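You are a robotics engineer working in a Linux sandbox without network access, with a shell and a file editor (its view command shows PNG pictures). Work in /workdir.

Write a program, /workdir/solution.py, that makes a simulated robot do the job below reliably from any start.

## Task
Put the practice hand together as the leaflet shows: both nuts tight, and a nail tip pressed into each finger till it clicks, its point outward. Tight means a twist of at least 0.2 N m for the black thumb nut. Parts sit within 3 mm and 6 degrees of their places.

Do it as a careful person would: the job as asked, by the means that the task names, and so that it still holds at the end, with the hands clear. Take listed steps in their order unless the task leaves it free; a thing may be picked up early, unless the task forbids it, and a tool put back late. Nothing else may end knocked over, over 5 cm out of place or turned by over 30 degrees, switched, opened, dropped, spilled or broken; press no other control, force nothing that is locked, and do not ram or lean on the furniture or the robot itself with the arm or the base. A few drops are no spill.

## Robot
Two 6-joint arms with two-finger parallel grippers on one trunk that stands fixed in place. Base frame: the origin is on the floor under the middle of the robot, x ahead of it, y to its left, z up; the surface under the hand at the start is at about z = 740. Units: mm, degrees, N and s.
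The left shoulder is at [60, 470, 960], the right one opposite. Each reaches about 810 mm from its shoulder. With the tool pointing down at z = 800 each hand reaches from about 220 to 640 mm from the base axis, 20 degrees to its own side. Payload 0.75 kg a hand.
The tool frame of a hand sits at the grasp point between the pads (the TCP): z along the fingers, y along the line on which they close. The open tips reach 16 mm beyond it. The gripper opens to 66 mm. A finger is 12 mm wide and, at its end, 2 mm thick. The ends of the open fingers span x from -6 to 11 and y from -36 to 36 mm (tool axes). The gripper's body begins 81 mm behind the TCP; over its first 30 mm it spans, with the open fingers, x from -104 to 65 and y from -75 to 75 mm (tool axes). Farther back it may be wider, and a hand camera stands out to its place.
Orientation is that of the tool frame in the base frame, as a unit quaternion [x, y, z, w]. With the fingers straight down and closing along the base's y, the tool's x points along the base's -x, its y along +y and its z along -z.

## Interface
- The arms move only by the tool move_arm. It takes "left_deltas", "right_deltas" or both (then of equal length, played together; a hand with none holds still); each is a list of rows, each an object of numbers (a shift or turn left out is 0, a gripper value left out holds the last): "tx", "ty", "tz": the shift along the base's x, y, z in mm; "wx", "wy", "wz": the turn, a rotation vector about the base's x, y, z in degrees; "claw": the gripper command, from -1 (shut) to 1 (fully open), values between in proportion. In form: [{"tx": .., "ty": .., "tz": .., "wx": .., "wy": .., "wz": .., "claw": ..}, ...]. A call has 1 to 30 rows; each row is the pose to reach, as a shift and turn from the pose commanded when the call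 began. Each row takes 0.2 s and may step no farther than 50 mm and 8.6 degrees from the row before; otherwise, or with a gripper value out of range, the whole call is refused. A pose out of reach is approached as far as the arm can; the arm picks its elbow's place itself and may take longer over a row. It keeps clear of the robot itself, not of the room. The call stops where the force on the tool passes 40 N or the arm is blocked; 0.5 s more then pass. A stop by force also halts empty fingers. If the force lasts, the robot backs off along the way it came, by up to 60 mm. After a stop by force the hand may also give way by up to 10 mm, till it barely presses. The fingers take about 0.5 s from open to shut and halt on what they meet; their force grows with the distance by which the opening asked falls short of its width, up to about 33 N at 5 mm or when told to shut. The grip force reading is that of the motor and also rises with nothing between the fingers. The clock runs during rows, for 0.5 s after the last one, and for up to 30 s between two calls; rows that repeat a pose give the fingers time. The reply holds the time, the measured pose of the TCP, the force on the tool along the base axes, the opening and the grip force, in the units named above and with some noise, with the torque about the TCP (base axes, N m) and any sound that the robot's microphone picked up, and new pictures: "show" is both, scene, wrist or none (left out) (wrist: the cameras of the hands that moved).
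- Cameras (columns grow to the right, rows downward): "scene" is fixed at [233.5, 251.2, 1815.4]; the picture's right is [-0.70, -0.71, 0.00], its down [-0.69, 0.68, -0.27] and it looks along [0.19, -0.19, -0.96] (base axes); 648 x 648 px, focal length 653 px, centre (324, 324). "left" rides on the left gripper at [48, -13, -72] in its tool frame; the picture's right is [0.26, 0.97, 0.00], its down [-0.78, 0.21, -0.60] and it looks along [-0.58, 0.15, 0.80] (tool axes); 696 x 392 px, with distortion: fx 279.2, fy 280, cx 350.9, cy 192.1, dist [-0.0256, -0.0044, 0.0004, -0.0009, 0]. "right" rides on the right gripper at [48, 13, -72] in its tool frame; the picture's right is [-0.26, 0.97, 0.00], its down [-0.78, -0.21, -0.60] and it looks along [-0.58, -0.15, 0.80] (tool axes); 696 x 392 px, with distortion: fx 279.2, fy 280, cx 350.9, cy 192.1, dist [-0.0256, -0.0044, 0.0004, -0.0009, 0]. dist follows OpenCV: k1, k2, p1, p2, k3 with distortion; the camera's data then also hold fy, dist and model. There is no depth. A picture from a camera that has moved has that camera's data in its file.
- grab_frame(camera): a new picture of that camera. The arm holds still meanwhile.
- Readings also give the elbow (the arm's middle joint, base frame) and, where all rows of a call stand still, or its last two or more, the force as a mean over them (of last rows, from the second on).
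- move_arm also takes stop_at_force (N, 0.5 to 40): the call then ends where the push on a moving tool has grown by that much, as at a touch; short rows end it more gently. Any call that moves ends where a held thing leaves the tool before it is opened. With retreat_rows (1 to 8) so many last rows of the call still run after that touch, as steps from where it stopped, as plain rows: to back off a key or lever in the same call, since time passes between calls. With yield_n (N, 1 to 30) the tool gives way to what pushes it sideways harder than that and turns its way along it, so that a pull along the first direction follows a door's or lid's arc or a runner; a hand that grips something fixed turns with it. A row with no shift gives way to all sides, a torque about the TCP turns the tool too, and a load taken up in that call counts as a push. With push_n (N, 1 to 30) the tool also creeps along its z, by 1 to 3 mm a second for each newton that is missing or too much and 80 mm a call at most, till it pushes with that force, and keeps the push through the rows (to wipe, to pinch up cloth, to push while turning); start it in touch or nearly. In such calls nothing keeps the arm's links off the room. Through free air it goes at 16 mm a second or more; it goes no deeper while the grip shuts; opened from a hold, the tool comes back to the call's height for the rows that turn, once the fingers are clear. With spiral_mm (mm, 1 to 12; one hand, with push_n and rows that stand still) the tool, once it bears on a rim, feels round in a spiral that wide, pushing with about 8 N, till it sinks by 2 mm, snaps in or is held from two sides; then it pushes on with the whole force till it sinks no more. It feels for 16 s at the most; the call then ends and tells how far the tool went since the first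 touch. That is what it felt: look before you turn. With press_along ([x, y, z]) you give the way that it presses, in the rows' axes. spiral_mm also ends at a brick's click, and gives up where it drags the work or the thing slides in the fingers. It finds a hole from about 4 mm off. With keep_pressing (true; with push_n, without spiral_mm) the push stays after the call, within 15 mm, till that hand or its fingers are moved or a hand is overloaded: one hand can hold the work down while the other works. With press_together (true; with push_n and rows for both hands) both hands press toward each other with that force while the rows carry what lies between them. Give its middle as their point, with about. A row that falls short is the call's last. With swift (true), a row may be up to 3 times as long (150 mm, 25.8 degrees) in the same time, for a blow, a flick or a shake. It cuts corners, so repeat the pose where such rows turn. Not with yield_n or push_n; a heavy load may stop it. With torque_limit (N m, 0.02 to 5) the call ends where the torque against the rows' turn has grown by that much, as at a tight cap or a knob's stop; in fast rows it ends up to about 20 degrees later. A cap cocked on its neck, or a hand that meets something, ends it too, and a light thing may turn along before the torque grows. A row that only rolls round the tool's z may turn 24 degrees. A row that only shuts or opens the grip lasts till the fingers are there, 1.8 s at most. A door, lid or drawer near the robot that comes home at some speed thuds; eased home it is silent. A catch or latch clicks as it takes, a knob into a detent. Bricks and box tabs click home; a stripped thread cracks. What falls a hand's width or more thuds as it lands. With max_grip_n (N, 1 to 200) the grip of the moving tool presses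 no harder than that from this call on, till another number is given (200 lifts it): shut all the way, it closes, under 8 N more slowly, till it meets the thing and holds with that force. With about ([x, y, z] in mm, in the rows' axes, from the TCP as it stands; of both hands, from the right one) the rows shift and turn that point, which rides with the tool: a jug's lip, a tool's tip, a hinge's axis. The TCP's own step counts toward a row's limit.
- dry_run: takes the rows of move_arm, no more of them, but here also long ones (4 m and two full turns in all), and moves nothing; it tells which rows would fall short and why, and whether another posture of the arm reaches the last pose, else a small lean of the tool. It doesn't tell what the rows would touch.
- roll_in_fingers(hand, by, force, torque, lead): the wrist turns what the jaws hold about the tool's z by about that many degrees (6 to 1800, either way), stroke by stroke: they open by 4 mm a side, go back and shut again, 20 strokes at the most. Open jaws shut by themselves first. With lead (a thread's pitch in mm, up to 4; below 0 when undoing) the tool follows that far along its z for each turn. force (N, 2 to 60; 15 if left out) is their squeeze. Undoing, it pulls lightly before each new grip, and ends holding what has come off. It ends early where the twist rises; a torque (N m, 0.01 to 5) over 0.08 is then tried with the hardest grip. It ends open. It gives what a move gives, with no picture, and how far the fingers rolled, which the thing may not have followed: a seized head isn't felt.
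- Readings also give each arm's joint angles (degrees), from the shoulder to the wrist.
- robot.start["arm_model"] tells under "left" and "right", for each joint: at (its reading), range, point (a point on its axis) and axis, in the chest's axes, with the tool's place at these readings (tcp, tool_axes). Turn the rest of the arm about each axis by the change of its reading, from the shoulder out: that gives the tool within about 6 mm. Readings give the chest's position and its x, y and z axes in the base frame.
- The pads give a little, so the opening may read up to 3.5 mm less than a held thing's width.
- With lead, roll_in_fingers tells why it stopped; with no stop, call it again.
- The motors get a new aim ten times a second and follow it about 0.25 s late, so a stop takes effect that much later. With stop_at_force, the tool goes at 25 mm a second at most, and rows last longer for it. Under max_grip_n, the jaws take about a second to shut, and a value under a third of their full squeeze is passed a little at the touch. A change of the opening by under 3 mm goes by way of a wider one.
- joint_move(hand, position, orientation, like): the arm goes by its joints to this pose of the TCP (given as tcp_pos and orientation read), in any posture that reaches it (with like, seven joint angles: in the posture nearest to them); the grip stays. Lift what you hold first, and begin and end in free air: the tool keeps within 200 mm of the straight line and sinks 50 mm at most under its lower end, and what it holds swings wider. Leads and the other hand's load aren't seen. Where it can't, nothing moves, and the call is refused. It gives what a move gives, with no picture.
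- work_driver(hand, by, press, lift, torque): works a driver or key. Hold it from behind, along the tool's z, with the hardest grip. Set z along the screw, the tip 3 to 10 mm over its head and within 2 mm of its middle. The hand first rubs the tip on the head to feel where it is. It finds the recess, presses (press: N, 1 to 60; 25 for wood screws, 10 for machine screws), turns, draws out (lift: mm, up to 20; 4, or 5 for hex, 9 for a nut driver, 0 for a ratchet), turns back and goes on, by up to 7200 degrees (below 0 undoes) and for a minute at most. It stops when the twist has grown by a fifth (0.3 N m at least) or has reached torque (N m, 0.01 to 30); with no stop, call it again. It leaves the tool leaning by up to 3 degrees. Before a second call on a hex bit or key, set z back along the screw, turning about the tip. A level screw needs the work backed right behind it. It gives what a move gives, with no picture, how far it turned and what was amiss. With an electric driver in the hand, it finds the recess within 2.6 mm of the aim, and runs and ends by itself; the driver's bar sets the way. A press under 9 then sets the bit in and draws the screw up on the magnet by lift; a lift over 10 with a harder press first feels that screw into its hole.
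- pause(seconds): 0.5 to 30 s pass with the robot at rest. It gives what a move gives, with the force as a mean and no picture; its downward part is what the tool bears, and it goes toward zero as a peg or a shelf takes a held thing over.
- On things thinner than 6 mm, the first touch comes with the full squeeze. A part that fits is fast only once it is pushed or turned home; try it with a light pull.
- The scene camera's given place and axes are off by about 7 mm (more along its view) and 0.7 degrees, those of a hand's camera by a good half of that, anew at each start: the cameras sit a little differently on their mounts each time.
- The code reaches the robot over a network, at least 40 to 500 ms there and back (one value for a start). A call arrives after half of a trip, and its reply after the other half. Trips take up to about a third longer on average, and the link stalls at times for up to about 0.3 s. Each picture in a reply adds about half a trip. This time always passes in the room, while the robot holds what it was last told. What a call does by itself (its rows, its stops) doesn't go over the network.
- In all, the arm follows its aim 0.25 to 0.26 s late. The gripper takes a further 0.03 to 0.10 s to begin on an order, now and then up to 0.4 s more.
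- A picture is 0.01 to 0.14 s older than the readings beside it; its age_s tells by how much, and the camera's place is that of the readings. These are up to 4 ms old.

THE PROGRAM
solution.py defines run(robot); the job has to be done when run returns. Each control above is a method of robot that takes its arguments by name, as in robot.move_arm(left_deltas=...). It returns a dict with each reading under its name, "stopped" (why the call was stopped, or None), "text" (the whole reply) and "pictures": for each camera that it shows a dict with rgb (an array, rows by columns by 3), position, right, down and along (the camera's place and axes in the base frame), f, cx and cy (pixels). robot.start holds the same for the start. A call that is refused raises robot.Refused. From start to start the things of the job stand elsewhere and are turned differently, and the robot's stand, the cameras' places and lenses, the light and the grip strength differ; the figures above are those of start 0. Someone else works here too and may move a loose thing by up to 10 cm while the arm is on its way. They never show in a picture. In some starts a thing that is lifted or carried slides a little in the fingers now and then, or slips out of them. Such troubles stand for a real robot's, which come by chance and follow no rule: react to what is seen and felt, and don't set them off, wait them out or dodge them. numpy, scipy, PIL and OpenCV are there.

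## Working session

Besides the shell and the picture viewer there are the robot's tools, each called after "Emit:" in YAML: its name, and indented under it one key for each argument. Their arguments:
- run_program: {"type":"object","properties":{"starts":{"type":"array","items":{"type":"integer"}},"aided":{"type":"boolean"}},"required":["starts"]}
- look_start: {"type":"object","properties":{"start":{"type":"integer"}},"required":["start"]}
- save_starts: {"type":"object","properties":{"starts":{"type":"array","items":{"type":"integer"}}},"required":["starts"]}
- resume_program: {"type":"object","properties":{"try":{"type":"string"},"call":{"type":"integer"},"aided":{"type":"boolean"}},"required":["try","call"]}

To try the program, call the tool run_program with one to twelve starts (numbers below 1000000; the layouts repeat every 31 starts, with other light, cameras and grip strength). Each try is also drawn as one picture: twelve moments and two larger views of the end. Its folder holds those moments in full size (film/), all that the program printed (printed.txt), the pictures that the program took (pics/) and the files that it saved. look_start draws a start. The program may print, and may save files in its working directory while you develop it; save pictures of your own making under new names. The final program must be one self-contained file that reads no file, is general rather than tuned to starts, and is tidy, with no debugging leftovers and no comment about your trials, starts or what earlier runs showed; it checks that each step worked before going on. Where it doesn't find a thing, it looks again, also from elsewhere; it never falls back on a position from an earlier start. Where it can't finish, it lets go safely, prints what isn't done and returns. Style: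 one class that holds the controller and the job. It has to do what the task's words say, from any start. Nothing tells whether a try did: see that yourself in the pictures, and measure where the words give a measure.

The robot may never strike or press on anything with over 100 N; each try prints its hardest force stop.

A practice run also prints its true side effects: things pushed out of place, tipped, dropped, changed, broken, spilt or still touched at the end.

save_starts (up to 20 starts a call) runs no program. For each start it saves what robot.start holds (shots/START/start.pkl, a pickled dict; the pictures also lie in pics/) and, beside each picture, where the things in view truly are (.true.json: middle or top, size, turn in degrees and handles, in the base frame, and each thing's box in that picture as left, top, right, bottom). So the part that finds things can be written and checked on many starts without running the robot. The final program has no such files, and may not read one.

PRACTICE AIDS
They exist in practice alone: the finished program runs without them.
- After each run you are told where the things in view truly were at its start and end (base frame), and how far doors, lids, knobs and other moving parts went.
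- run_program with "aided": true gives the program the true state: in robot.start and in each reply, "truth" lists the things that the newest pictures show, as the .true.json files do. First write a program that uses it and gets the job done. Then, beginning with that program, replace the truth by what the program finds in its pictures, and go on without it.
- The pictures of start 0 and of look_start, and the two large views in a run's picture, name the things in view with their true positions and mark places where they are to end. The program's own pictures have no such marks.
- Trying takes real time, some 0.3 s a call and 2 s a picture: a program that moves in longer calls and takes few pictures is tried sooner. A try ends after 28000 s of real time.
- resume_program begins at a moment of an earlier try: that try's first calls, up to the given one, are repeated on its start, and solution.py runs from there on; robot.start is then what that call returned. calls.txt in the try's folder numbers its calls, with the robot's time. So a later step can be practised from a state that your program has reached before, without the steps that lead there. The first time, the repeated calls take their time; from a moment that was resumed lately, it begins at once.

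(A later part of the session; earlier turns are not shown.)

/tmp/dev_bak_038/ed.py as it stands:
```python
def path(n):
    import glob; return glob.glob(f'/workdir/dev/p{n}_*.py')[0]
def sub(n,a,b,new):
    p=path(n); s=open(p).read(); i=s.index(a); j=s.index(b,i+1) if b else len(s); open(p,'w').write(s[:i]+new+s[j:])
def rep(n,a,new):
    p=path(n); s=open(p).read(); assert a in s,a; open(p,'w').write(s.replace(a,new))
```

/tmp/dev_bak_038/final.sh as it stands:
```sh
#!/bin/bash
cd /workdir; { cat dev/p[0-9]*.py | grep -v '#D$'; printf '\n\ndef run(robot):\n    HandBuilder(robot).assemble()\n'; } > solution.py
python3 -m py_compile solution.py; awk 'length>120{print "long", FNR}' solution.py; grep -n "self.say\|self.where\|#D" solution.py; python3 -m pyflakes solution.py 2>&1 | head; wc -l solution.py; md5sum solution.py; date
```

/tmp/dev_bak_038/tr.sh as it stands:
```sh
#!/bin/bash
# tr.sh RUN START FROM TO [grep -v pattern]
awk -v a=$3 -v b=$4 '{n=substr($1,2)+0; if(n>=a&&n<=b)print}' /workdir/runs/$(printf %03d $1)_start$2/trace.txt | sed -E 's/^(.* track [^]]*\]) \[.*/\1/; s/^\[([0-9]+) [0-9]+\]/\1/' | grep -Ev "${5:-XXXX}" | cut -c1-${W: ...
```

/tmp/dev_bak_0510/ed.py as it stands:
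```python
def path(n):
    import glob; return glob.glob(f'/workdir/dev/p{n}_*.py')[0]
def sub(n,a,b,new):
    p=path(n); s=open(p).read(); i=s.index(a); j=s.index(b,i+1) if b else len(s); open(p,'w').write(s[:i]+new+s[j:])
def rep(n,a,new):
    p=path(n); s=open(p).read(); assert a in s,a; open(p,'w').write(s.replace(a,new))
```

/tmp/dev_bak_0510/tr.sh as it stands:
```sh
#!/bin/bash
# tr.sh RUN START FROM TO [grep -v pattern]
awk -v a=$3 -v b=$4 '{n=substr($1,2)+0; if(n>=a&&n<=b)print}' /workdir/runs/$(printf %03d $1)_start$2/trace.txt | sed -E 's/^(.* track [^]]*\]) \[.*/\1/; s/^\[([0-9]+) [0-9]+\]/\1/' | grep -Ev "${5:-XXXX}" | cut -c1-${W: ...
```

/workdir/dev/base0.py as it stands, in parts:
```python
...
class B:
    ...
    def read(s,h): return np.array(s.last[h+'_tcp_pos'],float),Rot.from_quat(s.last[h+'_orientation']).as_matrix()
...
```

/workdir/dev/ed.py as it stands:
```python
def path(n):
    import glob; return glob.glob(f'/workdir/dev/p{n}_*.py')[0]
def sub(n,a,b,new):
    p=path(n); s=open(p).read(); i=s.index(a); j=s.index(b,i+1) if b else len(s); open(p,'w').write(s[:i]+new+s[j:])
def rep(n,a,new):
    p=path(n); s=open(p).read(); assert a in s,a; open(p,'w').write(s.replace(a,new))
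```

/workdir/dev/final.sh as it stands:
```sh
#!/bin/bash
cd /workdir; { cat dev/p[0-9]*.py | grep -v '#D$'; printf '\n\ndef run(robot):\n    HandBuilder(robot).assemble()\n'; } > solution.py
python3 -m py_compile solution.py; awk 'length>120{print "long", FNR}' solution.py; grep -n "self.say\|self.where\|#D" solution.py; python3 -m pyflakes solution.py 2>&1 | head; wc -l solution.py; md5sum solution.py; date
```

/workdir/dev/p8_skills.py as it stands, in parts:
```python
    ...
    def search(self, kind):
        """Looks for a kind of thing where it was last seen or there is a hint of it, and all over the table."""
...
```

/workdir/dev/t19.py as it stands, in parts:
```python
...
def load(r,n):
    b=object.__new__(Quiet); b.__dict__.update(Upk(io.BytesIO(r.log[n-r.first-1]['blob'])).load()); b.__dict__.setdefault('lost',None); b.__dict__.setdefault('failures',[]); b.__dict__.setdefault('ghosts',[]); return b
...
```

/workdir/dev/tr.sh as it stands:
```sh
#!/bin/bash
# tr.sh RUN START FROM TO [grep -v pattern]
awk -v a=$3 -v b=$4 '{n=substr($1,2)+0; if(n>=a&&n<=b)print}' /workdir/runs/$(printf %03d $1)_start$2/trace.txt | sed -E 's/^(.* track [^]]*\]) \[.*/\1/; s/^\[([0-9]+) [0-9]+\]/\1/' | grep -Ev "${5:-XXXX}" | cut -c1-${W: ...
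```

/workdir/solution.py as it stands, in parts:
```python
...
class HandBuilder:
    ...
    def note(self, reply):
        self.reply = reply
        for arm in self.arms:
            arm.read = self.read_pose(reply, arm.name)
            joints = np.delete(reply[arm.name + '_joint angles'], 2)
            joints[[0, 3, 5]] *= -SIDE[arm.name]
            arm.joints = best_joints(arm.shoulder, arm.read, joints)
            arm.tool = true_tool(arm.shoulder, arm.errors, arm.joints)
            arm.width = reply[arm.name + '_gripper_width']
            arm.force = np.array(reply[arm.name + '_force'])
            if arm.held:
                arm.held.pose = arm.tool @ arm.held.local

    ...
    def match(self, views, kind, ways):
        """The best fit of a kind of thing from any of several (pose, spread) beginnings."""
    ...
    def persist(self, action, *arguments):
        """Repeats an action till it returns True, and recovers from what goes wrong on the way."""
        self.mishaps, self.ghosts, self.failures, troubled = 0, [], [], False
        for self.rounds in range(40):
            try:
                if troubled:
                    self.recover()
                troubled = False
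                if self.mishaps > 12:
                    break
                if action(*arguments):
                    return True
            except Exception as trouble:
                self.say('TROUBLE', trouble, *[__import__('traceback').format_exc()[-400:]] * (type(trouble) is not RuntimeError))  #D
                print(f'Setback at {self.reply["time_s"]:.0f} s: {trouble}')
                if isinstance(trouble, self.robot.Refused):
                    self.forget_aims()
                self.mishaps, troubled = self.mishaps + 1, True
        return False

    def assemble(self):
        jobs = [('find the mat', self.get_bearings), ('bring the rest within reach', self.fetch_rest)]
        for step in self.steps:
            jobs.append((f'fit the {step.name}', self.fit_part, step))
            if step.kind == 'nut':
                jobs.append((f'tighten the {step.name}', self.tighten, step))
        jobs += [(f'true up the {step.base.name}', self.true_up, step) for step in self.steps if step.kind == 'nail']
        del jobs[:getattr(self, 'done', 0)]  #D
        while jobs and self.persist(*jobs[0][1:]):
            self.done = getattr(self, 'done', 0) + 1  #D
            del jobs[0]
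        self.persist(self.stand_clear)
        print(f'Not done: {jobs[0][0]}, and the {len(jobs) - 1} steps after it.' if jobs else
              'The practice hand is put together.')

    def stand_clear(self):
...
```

```bash
cd /workdir/dev; cat sl.py | head -20; python3 - <<'EOF'
import pickle
for st,cs in ((339,(263,282,552,571,590)),(332,(243,)),(334,(236,)),(337,(395,))):
    L=pickle.load(open(f'../runs/038_start{st}/log.pkl','rb'))['log']
    for c in cs:
        print(st,c,[ (l['reply']['time_s'],l['reply']['left_gripper_width'],l['reply']['left_tcp_pos'][2]) for l in L[c-3:c]],L[c-1]['reply']['stopped'][:40],L[c-1]['kw']['left_deltas'][-1])
EOF
bash tr.sh 38 339 590 660 "approach|press" | cut -c1-130
```

```text
from R import *
import re
np.set_printoptions(precision=1,suppress=True,linewidth=200)
for n in sys.argv[1:]:
  for d in sorted(glob.glob(f'/workdir/runs/{int(n):03d}_start*/trace.txt')):
    st=re.search(r'start(\d+)',d).group(1); L=open(d).read().split('\n'); r=None
    for k,l in enumerate(L):
        if 'slipped' in l:
            r=r or Run(n,st); c=int(l[1:].split()[0]); e=r.log[c-r.first-1]; h='left' if 'left_deltas' in e['kw'] else 'right'
            kc=max(j for j in range(k) if 'closed' in L[j]); c0=int(L[kc][1:].split()[0]); p0=np.array(r.log[c0-r.first-1]['reply'][h+'_tcp_pos'])
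            f=next((x for x in L[k:] if 'found' in x),'')
            print(n,st,l[:45],c-c0,p0,np.array(e['reply'][h+'_tcp_pos'])-p0,'t',round(e['reply']['time_s']-r.log[c0-r.first-1]['reply']['time_s'],1),(e['reply']['stopped'] or '')[:20],e['kw'][h+'_deltas'][-1],e['reply'][h+'_gripper_width'],f.split('found')[-1])
339 263 [(533.6, 47.6, 772.0), (535.5, 47.6, 790.4), (538.3, 0.0, 871.1)] stopped in row 10 (left hand): the held  30
339 282 [(569.8, 47.6, 772.4), (571.7, 47.6, 790.3), (574.5, 0.0, 870.9)] stopped in row 9 (left hand): the held t 30
339 552 [(1006.1, 60.5, 766.2), (1008.0, 60.5, 781.8), (1010.5, 0.0, 818.0)] stopped in row 10 (left hand): the held  11
339 571 [(1042.4, 58.9, 765.1), (1044.3, 58.9, 786.7), (1046.6, 0.0, 856.2)] stopped in row 8 (left hand): the held t 20
339 590 [(1080.0, 60.5, 762.7), (1081.8, 60.5, 778.3), (1087.9, 0.0, 810.9)] stopped in row 25 (left hand): the held  25
332 243 [(450.8, 42.1, 768.8), (452.6, 42.1, 787.5), (456.0, 0.0, 864.3)] stopped in row 14 (left hand): the held  20
334 236 [(475.7, 42.3, 776.4), (477.6, 42.3, 792.2), (479.8, 0.0, 865.8)] stopped in row 8 (left hand): the held t 15
337 395 [(650.7, 58.8, 765.7), (652.5, 58.8, 784.9), (654.9, 0.0, 856.6)] stopped in row 10 (left hand): the held  19
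590 TROUBLE the dome slipped out of the jaws
599 found dome 0.98 [523.6 496.1 739. 25.8 0.] 0.99
599 MOVE domed shell 1.0 left [-40. 0. 1.5] [0. 0. 0.] [463.6 90.8 793.9 -100.6 0.] 
601 track dome 0.98 160 [-0.02 -0.47 0.25 0.02 0.06 0.01]
606 closed 58.5 22.4 [-0.54 0.48 -0.14 0.1 0.07 0.14]
609 track dome 0.94 135 [-0.31 -0.63 -0.26 0.24 0.16 0.12]
609 crept [-0.39 -0.26 0.25]
609 track rest 0.98 73 [-0.01 0.06 -0.02 -0.01 0. 0.03]
613 enter [0.32 0.24 27.53] [-6.6 6.8 0.3]
616 track dome 0.9 134 [-0.07 0.02 -0.14 0.13 0.17 0.01]
616 in [-0.18 0.62 19.55] [0.43 0.27 -0.21] [0.6 -0.4 1.4] 58.5
617 seated [0.34 0.06 0.38]
622 track rest 0.86 99 [0.03 0.11 0.06 -0.03 -0.07 -0.05]
622 final 0.91 [0.3 -0.05 0.1 -0.28 0.05 0.]
622 MOVE rear nut 4.7 right [0. 0. 6.] [-34. -34. -85.] [472.2 137.2 807.9 139.4 0.1] 
626 track nut 1.06 157 [0.64 1.2 -0.49 0.22 -0.01 0.53]
631 closed 23.8 21.8 [-2.06 -0.35 -0.37 0.21 0.17 -0.34]
634 track nut 1.08 117 [-0.15 0.3 -0.53 0.18 0.42 0.01]
634 crept [0.3 0.26 0.99]
634 track rest 0.73 44 [-5.13 0.51 0.13 0.04 -0.02 -2.81]
636 track nut 1.08 117 [0.11 0.17 -0.08 0.07 -0.01 -0.02]
636 crept [0.22 0.28 1.18]
636 track rest 0.87 33 [0.42 0.73 0.29 0.03 -0.01 -0.14]
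638 track nut 1.06 117 [0.06 0.07 -0.04 -0.06 -0.02 -0.01]
638 crept [0.17 0.29 1.27]
638 track rest 0.96 27 [0.29 1.13 0.24 0.11 -0.08 0.85]
640 track nut 1.08 117 [0.01 -0. -0.02 0.04 -0.03 -0.02]
640 crept [0.19 0.29 1.28]
640 track rest 0.69 44 [-1.35 -2.01 0.08 0.02 -0.01 -0.99]
646 enter [0.08 -0.07 12.92] [-4.9 -10.2 1.7]
651 track nut 1.08 122 [0.3 0.29 0.15 1.31 -1.17 -0.01]
651 crept [-0.09 0.26 1.34]
651 track rest 0.72 45 [-0.24 0.25 -0.21 -0.01 -0. -0.04]
653 track nut 1.08 123 [0.07 0.06 -0.04 0.07 -0.03 -0.03]
653 crept [-0.12 0.24 1.43]
653 track rest 0.94 32 [0.05 0.57 0.05 0.01 -0. 0.03]
655 track nut 1.06 123 [0.06 0.06 -0.04 -0.01 0.07 -0.01]
655 crept [-0.16 0.24 1.52]
655 track rest 0.94 30 [1.16 1.14 0.03 0.18 -0.19 0.84]
657 track nut 1.08 123 [-0.04 -0.01 -0.04 0.11 -0.01 -0.04]
657 crept [-0.1 0.25 1.52]
657 track rest 0.93 42 [1.63 -3.18 -0.15 -0.01 -0.01 2.1]
659 track nut 1.08 123 [-0. -0.05 -0.04 -0.07 -0.02 -0.06]
659 crept [-0.05 0.22 1.52]
659 track rest 0.75 46 [-1.92 1.6 -0.21 -0.02 -0.02 -2.86]
```

```bash
cd /workdir/dev; cat > att.py <<'EOF'
import sys,glob,re
for n in sys.argv[1:]:
  for f in sorted(glob.glob(f'/workdir/runs/{int(n):03d}_start*/trace.txt')):
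    cnt={};cur=None;big=[]
    for l in open(f):
        m=re.search(r'MOVE ([a-z ]+?) [\d.]+ ',l)
        if m: cur=m.group(1); cnt.setdefault(cur,0)
        if ' enter ' in l: cnt[cur]+=1
        m=re.search(r'^\[(\d+).*track rest ([\d.]+) (\d+) \[([^]]*)\]',l)
        if m:
            v=list(map(float,m.group(4).split()))
            if (max(map(abs,v[:2]))>2.5 or abs(v[5])>1.5) and float(m.group(2))>0.5: big.append(f'{m.group(1)}:{m.group(2)}/{m.group(3)}')
    print(f.split('start')[1][:-10],*[v for k,v in cnt.items() if k!='rest'],'|',*big)
EOF
python3 att.py 38 34 32 | cut -c1-200
```

```text
315 1 1 1 1 1 1 1 2 1 1 1 1 1 1 1 1 1 |
327 1 1 1 1 1 1 1 1 1 1 2 1 1 1 1 1 1 | 108:0.84/170
328 1 1 1 1 1 1 1 1 1 1 1 1 1 1 1 1 1 |
331 1 1 1 1 1 1 1 1 1 1 1 1 1 1 1 1 1 |
332 1 1 3 1 1 1 1 1 1 3 1 1 1 1 1 1 1 |
334 1 1 1 1 1 1 1 1 1 1 1 1 1 1 1 1 1 | 545:0.86/29
335 1 1 1 1 1 1 1 1 1 1 1 1 1 1 1 1 1 |
336 1 1 1 1 1 1 1 1 1 1 1 1 1 1 1 1 1 |
337 1 1 2 1 1 1 1 1 1 1 1 1 1 1 1 1 1 | 535:0.79/63
338 1 1 2 1 1 1 1 1 1 1 2 1 1 1 2 1 1 |
339 1 1 1 1 1 1 1 1 1 1 2 1 1 1 1 1 1 | 634:0.73/44 657:0.93/42 659:0.75/46 673:0.83/34
340 1 1 1 1 1 1 1 1 1 1 1 1 1 1 1 1 2 |
219 1 1 1 1 1 1 1 1 1 1 1 1 1 1 1 1 1 |
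220 1 1 1 1 3 1 1 1 1 1 1 1 1 1 1 2 2 |
221 1 1 5 1 1 1 1 1 1 1 1 1 1 1 1 1 1 |
223 1 1 1 1 1 1 1 1 1 36 1 | 143:0.6/186 901:0.9/67 1188:0.95/34
224 1 1 1 1 1 1 1 1 1 1 1 1 1 1 1 1 1 |
226 1 1 1 1 1 1 1 1 1 1 1 1 1 1 1 1 1 | 113:0.99/173
228 1 1 1 1 4 1 1 1 1 1 1 1 1 1 1 1 1 |
231 1 1 1 1 3 1 1 1 1 1 1 1 1 1 1 2 1 | 128:0.96/166
233 1 1 1 1 1 1 1 1 1 1 1 1 1 1 1 1 1 |
235 2 1 2 0 |
236 1 1 1 1 1 2 1 1 1 1 1 1 1 1 1 1 1 | 620:0.59/105
237 1 1 1 1 1 1 1 1 3 1 2 1 1 1 1 1 1 |
122 1 1 1 1 1 1 1 4 1 1 1 1 1 1 1 1 1 |
124 1 1 1 1 2 1 1 1 1 1 1 1 8 1 1 1 1 |
125 1 1 1 1 1 1 1 1 1 1 3 1 1 1 1 4 1 |
129 1 1 1 1 1 1 1 1 1 1 1 1 1 1 1 1 1 | 493:0.91/42
131 1 1 1 1 1 1 2 1 1 1 1 1 1 1 2 1 1 |
132 1 1 1 1 1 1 1 1 1 1 1 1 1 1 4 1 1 |
134 1 2 1 1 1 1 2 1 1 1 3 1 1 1 1 1 1 |
136 1 1 1 1 1 1 1 1 1 1 1 1 1 1 1 1 1 |
137 1 1 1 1 1 1 1 1 1 1 1 1 2 1 1 1 1 |
139 1 1 2 1 1 1 1 1 1 1 1 1 2 1 1 1 1 |
140 1 1 0 |
178 1 1 1 1 1 1 1 1 1 1 1 1 1 1 1 1 13 | 482:0.88/47
```

```bash
cd /workdir/dev; sed -i 's/; python3 -m pyflakes solution.py 2>&1 | head//' final.sh; bash final.sh; cat > lint.py <<'EOF'
import ast,collections,builtins,re
src=open('/workdir/solution.py').read(); t=ast.parse(src)
loads=collections.Counter(n.id for n in ast.walk(t) if isinstance(n,ast.Name) and isinstance(n.ctx,ast.Load))
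attrs=collections.Counter(n.attr for n in ast.walk(t) if isinstance(n,ast.Attribute) and isinstance(n.ctx,ast.Load))
top=set()
for n in t.body:
    if isinstance(n,(ast.FunctionDef,ast.ClassDef)): top.add(n.name)
    elif isinstance(n,(ast.Import,ast.ImportFrom)): top|={(a.asname or a.name) for a in n.names}
    elif isinstance(n,ast.Assign): top|={x.id for tg in n.targets for x in ast.walk(tg) if isinstance(x,ast.Name)}
print('unused top',[n for n in top if not loads[n]])
cls=[n for n in t.body if isinstance(n,ast.ClassDef)]; print([c.name for c in cls],'unused methods',[m.name for m in cls[0].body if isinstance(m,ast.FunctionDef) and not attrs[m.name]])
print('attr stored only',{n.attr for n in ast.walk(t) if isinstance(n,ast.Attribute) and isinstance(n.ctx,ast.Store) and not attrs[n.attr]})
for f in [n for n in t.body+cls[0].body if isinstance(n,ast.FunctionDef)]:
    st={n.id for n in ast.walk(f) if isinstance(n,ast.Name) and isinstance(n.ctx,ast.Store)}|{n.arg for n in ast.walk(f) if isinstance(n,ast.arg)}|{n.name for n in ast.walk(f) if isinstance(n,ast.FunctionDef) and n is not f}|{n.name for n in ast.walk(f) if isinstance(n,ast.ExceptHandler)}
    ld={n.id for n in ast.walk(f) if isinstance(n,ast.Name) and isinstance(n.ctx,ast.Load)}
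    a,b,c=st-ld-{'_'},ld-st-top-set(dir(builtins)),st&top
    if a or b or c: print(f.name,'unused',a,'undefined',b,'shadow',c)
print(*[l.strip() for l in src.split('\n') if re.match(r'\s*#',l) and '-----' not in l],sep='\n')
EOF
python3 lint.py
```

```text
2296 solution.py
71da7b663b4d0d981dce19b561562e5c  solution.py
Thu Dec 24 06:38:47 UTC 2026
unused top ['run']
['HandBuilder'] unused methods ['__init__']
attr stored only {'force'}
cast unused set() undefined set() shadow {'gap'}
# Degrees that each joint gives under one N m.
# An arm's errors: joint zeros, sag of the bending joints, twist of its base, twist of its camera.
# An upright white face takes on the colour of what it stands on.
# Edges between two dark faces count only in a light that shows them.
# A part's own frame has its origin in the middle of its underside and x toward the fingertips.
# Length, width and length of the white tang.
# The sides on which each kind can lie, the right one first.
# The gripper in its tool frame. A jaw's y counts from the inside of its tip.
# A patch of a dark tint is bridged by each of some brushes, and is darker than its surroundings by a share.
# One of a lying riser's two like sides stands for it on a white ground, where only the shade round it shows.
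# Place and width of what the rest can be pulled by.
# Where the jaws' tips may pinch a part: point, direction along the jaws, width, and cost.
# Where they pinch the rim of a part that stands on edge: places along it, place across it, and its thickness.
# Where they pinch a part that lies on its back, and its width there.
# From where its heel comes as it is vaulted over, in halves of its length.
# The tool on a nut's seat while it screws the nut down, and how far it turns either way.
# Where a tool goes, in its own axes, to see a seat past the part that it holds.
# How an arm looks for a thing: distance, heading of the camera, lean of the sight.
# Where an arm looks first: point on its half of the mat, distance, heading of the camera, opening of the jaws.
# A toppled part is only believed from close up.
# A small outline is easily matched by chance.
# Much of a nut's rim is lost in its own shadow.
# What lies on top of the work is taken first.
```

```bash
cd /workdir/dev; sed -n 1,207p p2_vision.py | grep -v '^$'
```

```text
# ---------------------------------------------------------------- fitting shapes to pictures
TABLE, BLUE, WHITE, SKIN, PURPLE, RED, BLACK, HOLE, STEEL, JAW, SLATE = range(11)
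TINTS = np.array([[170, 170, 170], [85, 115, 155], [200, 200, 200], [205, 160, 138], [105, 72, 150],
                  [165, 30, 38], [35, 35, 38], [25, 22, 22], [110, 110, 110], [18, 18, 18], [49, 43, 48]], float)
def contrast_table():
    """For each pair of tints: the colour direction that tells them apart whatever the shading, and how well."""
    step = TINTS[:, None] - TINTS[None]
    grey = step.mean(axis=2, keepdims=True)
    dark = TINTS.max(axis=1) < 50
    share = np.where(dark[:, None] | dark[None], 1.0, 0.08)[..., None]
    table = unit(step - grey + share * grey + 1e-6)
    either_way = (norm(step - grey, axis=2) < 15) & (dark[:, None] == dark[None])
    table[either_way] = 3 ** -0.5
    return table, np.where(either_way, np.where(dark, 0.08, 0.4), 1)
CONTRAST, PLAINNESS = contrast_table()
def shape(*pieces):
    """A rigid body made of convex pieces, each given as (tint, corner points)."""
    planes, starts, ends, faces, owner = [], [], [], [], []
    for index, (_, points) in enumerate(pieces):
        hull = ConvexHull(points)
        starts.append(sum(map(len, planes)))
        planes.append(np.unique(hull.equations.round(4), axis=0))
        face, slot = np.nonzero(hull.neighbors > np.arange(len(hull.neighbors))[:, None])
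        pair = np.stack([hull.equations[face, :3], hull.equations[hull.neighbors[face, slot], :3]], axis=1)
        corners = np.stack([hull.simplices[face, (slot + 1) % 3], hull.simplices[face, (slot + 2) % 3]], axis=1)
        for (a, b), normals in zip(hull.points[corners], pair):
            if normals[0] @ normals[1] < 0.99999:
                cuts = np.linspace(a, b, int(norm(b - a) / 12) + 2)
                ends += zip(cuts[:-1], cuts[1:])
                faces += [normals] * (len(cuts) - 1)
                owner += [index] * (len(cuts) - 1)
    points = np.vstack([points for _, points in pieces])
    middle = (points.min(axis=0) + points.max(axis=0)) / 2
    return Record(pieces=pieces, planes=np.vstack(planes).astype(np.float32), starts=np.array(starts),
                  ends=np.array(ends), faces=np.array(faces), owner=np.array(owner),
                  tints=np.array([tint for tint, _ in pieces]), points=points,
                  samples=np.unique(np.vstack(ends + [corners.mean(axis=0) for _, corners in pieces]).round(), axis=0),
                  middle=middle, half=np.ptp(points, axis=0) / 2, radius=norm(points - middle, axis=1).max())
def project(view, points):
    """Pixels and depths of points given in the base frame."""
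    local = (np.asarray(points, float) - view.pose[:3, 3]) @ view.pose[:3, :3]
    depth = local[..., 2]
    return local[..., :2] / np.maximum(depth, 1)[..., None] * view.focal + view.centre, depth
def rays(view, pixels):
    """Lines of sight through pixels, scaled to a depth of one."""
    plane = (np.asarray(pixels, float) - view.centre) / view.focal
    return np.concatenate([plane, np.ones_like(plane[..., :1])], axis=-1) @ view.pose[:3, :3].T
def sample(image, pixels):
    pixels = np.asarray(pixels, np.float32)
    grid = pixels.reshape(len(pixels), -1, 2)
    return cv2.remap(image, grid, None, cv2.INTER_LINEAR).reshape(pixels.shape[:-1] + image.shape[2:])
def cast(view, pixels, bodies):
    """For each pixel: depth, body, piece and tint of the nearest of the (shape, pose) bodies."""
    sight, eye = rays(view, pixels), view.pose[:3, 3]
    heading = unit(sight)
    depth = np.full(len(sight), np.inf)
    body, piece, tint = np.full(len(sight), -1), np.full(len(sight), -1), np.full(len(sight), TABLE)
    for index, (form, frame) in enumerate(bodies):
        offset = carry(frame, form.middle) - eye
        near = np.nonzero(offset @ offset - np.maximum(heading @ offset, 0) ** 2 < form.radius ** 2)[0]
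        if not len(near):
            continue
        gap = -(form.planes[:, :3] @ carry(inverse(frame), eye) + form.planes[:, 3]).astype(np.float32)
        slope = (sight[near] @ frame[:3, :3]).astype(np.float32) @ form.planes[:, :3].T
        slope[slope == 0] = 1e-9
        reach = gap / slope
        enter = np.maximum.reduceat(np.where(slope < 0, reach, 0), form.starts, axis=1)
        leave = np.minimum.reduceat(np.where(slope > 0, reach, 1e9), form.starts, axis=1)
        enter[enter >= leave] = np.inf
        closer = enter.min(axis=1) < depth[near]
        near, first = near[closer], enter.argmin(axis=1)[closer]
        depth[near], body[near], piece[near] = enter.min(axis=1)[closer], index, first
        tint[near] = form.tints[first]
    return depth, body, piece, tint
def outline(view, form, frame, others, count=260):
    """Points on the edges of a body that ought to show in the picture, or None."""
    eye = carry(inverse(frame), view.pose[:3, 3])
    facing = np.einsum('ijk,ik->ij', form.faces, unit(eye - form.ends[:, 0]))
    rim = (facing[:, 0] > 0) != (facing[:, 1] > 0)
    sharp = np.einsum('ij,ij->i', form.faces[:, 0], form.faces[:, 1]) < 0.3
    crease = sharp & (facing.min(axis=1) > 0) & (form.faces[:, :, 2].max(axis=1) > 0.9)
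    crease &= ~np.isin(form.tints[form.owner], (HOLE, JAW, STEEL))
    corners, depth = project(view, carry(frame, form.ends))
    size = np.array(view.rgb.shape[1::-1])
    framed = ((corners > -30) & (corners < size + 30)).all(axis=(1, 2)) & (depth.min(axis=1) > 20)
    chosen = np.nonzero((rim | crease) & framed)[0]
    if not len(chosen):
        return None
    length = norm(corners[chosen, 1] - corners[chosen, 0], axis=1) + 1e-9
    total = np.cumsum(length)
    marks = np.arange(0.5, total[-1], max(2.0, total[-1] / count))
    if not len(marks):
        return None
    slot = np.searchsorted(total, marks)
    edge, part = chosen[slot], ((total[slot] - marks) / length[slot])[:, None]
    points = form.ends[edge, 0] * part + form.ends[edge, 1] * (1 - part)
    pixels, depth = project(view, carry(frame, points))
    normal = unit(corners[edge, 1] - corners[edge, 0]) @ [[0, 1], [-1, 0]]
    faces = form.faces[edge]
    top = faces[np.arange(len(edge)), faces[:, :, 2].argmax(axis=1)]
    outward = faces.sum(axis=1) - crease[edge, None] * 2 * top
    beyond = project(view, carry(frame, points + 0.1 * outward))[0] - pixels
    normal *= np.where((beyond * normal).sum(axis=1) < 0, -1, 1)[:, None]
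    found = cast(view, np.vstack([pixels - 0.4 * normal, pixels + 1.5 * normal]), [(form, frame)] + others)
    (_, far), (body, next_body), (piece, next_piece), (tint, next_tint) = (np.split(a, 2) for a in found)
    same_piece = (next_body == 0) & (next_piece == piece)
    keep = (body == 0) & (piece == form.owner[edge]) & (crease[edge] == same_piece)
    keep &= same_piece | (far > depth - 4)
    keep &= same_piece | (tint != next_tint) | (far > depth + 6)
    keep &= sample(view.clear, pixels) > 0.99
    if keep.sum() < 6:
        return None
    # An upright white face takes on the colour of what it stands on.
    upright = faces[np.arange(len(edge)), facing[edge].argmax(axis=1)] @ frame[2, :3] < 0.5
    next_tint[upright & (tint == WHITE) & (next_tint == BLUE)] = WHITE
    return Record(points=points[keep], pixels=pixels[keep], normal=normal[keep], piece=piece[keep],
                  tint=tint[keep], colour=CONTRAST[tint, next_tint][keep], plain=PLAINNESS[tint, next_tint][keep])
def peaks(response, steps, floor):
    """Places and heights of the three best maxima of each row."""
    left, middle, right = response[:, :-2], response[:, 1:-1], response[:, 2:]
    height = np.where((middle > left) & (middle >= right) & (middle > floor), middle, 0)
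    place = steps[1:-1] + 0.5 * (right - left) / np.maximum(2 * middle - left - right, 1e-6) * (steps[1] - steps[0])
    best = np.argsort(-height, axis=1)[:, :3]
    height, place = np.take_along_axis(height, best, 1), np.take_along_axis(place, best, 1)
    return np.where(height > 0, place, 1e3), height
def cross_sections(view, marks, span, sides):
    """Steps across each mark, the colours met there and whether the picture is clear there."""
    steps = np.arange(-span - 1.5, span + 1.6, 0.5)
    across = marks.pixels[:, None] + steps[:, None] * marks.normal[:, None]
    along = (marks.normal @ [[0, 1], [-1, 0]])[:, None]
    colours = sum(sample(view.rgb, across + side * along) for side in sides) / len(sides)
    return steps, colours, sample(view.clear, across) > 0.99
def find_edges(view, marks, span):
    """Looks across each mark for the colour step that belongs there."""
    steps, colours, clear = cross_sections(view, marks, span, (-1, 0, 1))
    profile = np.einsum('ijk,ik->ij', colours, marks.colour)
    drop = profile[:, :-4] + profile[:, 1:-3] - profile[:, 3:-1] - profile[:, 4:]
    drop = np.where(marks.plain[:, None] < 1, abs(drop), drop) * clear[:, 2:-2]
    marks.offset, height = peaks(drop, steps[2:-2], 7.0)
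    marks.trust = np.minimum(height / 20, 1) * (height / np.maximum(height[:, :1], 1e-6)) ** 1.5
    marks.trust *= np.where(marks.plain < 1, 0.6, 1)[:, None]
    return marks
def equations(view, marks, frame, about, width):
    """Normal equations for the twist about a point that puts a body's marks on the edges found."""
    rows = np.arange(len(marks.points))
    points = carry(frame, marks.points)
    pixels, depth = project(view, points)
    miss = marks.offset - ((pixels - marks.pixels) * marks.normal).sum(axis=1)[:, None]
    weight = marks.trust / (1 + (miss / width) ** 2) ** 2
    best = weight.argmax(axis=1)
    marks.miss = miss[rows, best]
    plane = (pixels - view.centre) / view.focal
    pull = np.c_[marks.normal, -(marks.normal * plane).sum(axis=1)] @ view.pose[:3, :3].T
    pull *= (view.focal / np.maximum(depth, 20))[:, None]
    slopes = np.c_[pull, np.cross(points - about, pull) * RAD]
    weighted = slopes.T * weight[rows, best] * min(1, 120 / len(rows)) / max(1, width) ** 2
    return weighted @ slopes, weighted @ marks.miss
def fit(views, form, prior, spread, others=(), spans=(10, 4, 2.5)):
    """Fits a body to pictures. `spread` is the covariance of the prior pose's twist."""
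    frame, stiffness = prior, np.linalg.inv(spread)
    for span in spans:
        seen = [(view, outline(view, form, frame, list(others))) for view in views]
        seen = [(view, find_edges(view, marks, span)) for view, marks in seen if marks]
        if not seen:
            return Record(pose=prior, spread=spread, score=0.0, count=0)
        for width in span * np.array([0.9, 0.6, 0.45, 0.35]):
            terms = [equations(view, marks, frame, frame[:3, 3], width) for view, marks in seen]
            certainty, pull = map(sum, zip(*terms))
            frame = twisted(frame, np.linalg.solve(certainty + stiffness,
                                                   pull + stiffness @ twist_between(frame, prior)))
    miss, tint, plain = (np.concatenate([getattr(marks, name) for _, marks in seen])
                         for name in ('miss', 'tint', 'plain'))
    # Edges between two dark faces count only in a light that shows them.
    score = max(np.average(1 / (1 + (miss / 1.2) ** 4), weights=weights / np.sqrt(np.bincount(tint)[tint]))
                for weights in (plain, np.maximum(plain, 0.4)))
    return Record(pose=frame, spread=np.linalg.inv(certainty + stiffness), count=len(miss), score=score)
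def loose(*sigmas):
    return np.diag(np.square(sigmas, dtype=float))
```

```bash
cd /workdir/dev; python3 - <<'EOF'
from ed import *
rep(2,"        gap = -(form.planes","        distance = -(form.planes")
rep(2,"reach = gap / slope","reach = distance / slope")
rep(6,"""            arm.force = np.array(reply[arm.name + '_force'])
""","""            arm.force = np.array(reply[arm.name + '_force'])  #D
""")
rep(4,"# One of a lying riser's two like sides stands for it on a white ground, where only the shade round it shows.","# On a white ground only the shade round a lying riser shows; one of its two like sides is sought by that.")
rep(8,"""        self.mishaps, self.ghosts, self.failures, troubled = 0, [], [], False
""","""        self.mishaps, self.ghosts, self.failures = 0, [], []
        troubled = any(arm.held for arm in self.arms)
""")
rep(8,"""        print(f'Not done: {jobs[0][0]}, and the {len(jobs) - 1} steps after it.' if jobs else
              'The practice hand is put together.')
""","""        print(f'Not done: {", ".join(job[0] for job in jobs)}.' if jobs else 'The practice hand is put together.')
""")
EOF
bash final.sh; python3 lint.py | head -4; cp ../solution.py /tmp/final_0645.py
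```

```text
2295 solution.py
0e303814994b8bb704ab2b6974cc2c84  solution.py
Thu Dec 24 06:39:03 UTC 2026
unused top ['run']
['HandBuilder'] unused methods ['__init__']
attr stored only set()
# Degrees that each joint gives under one N m.
```

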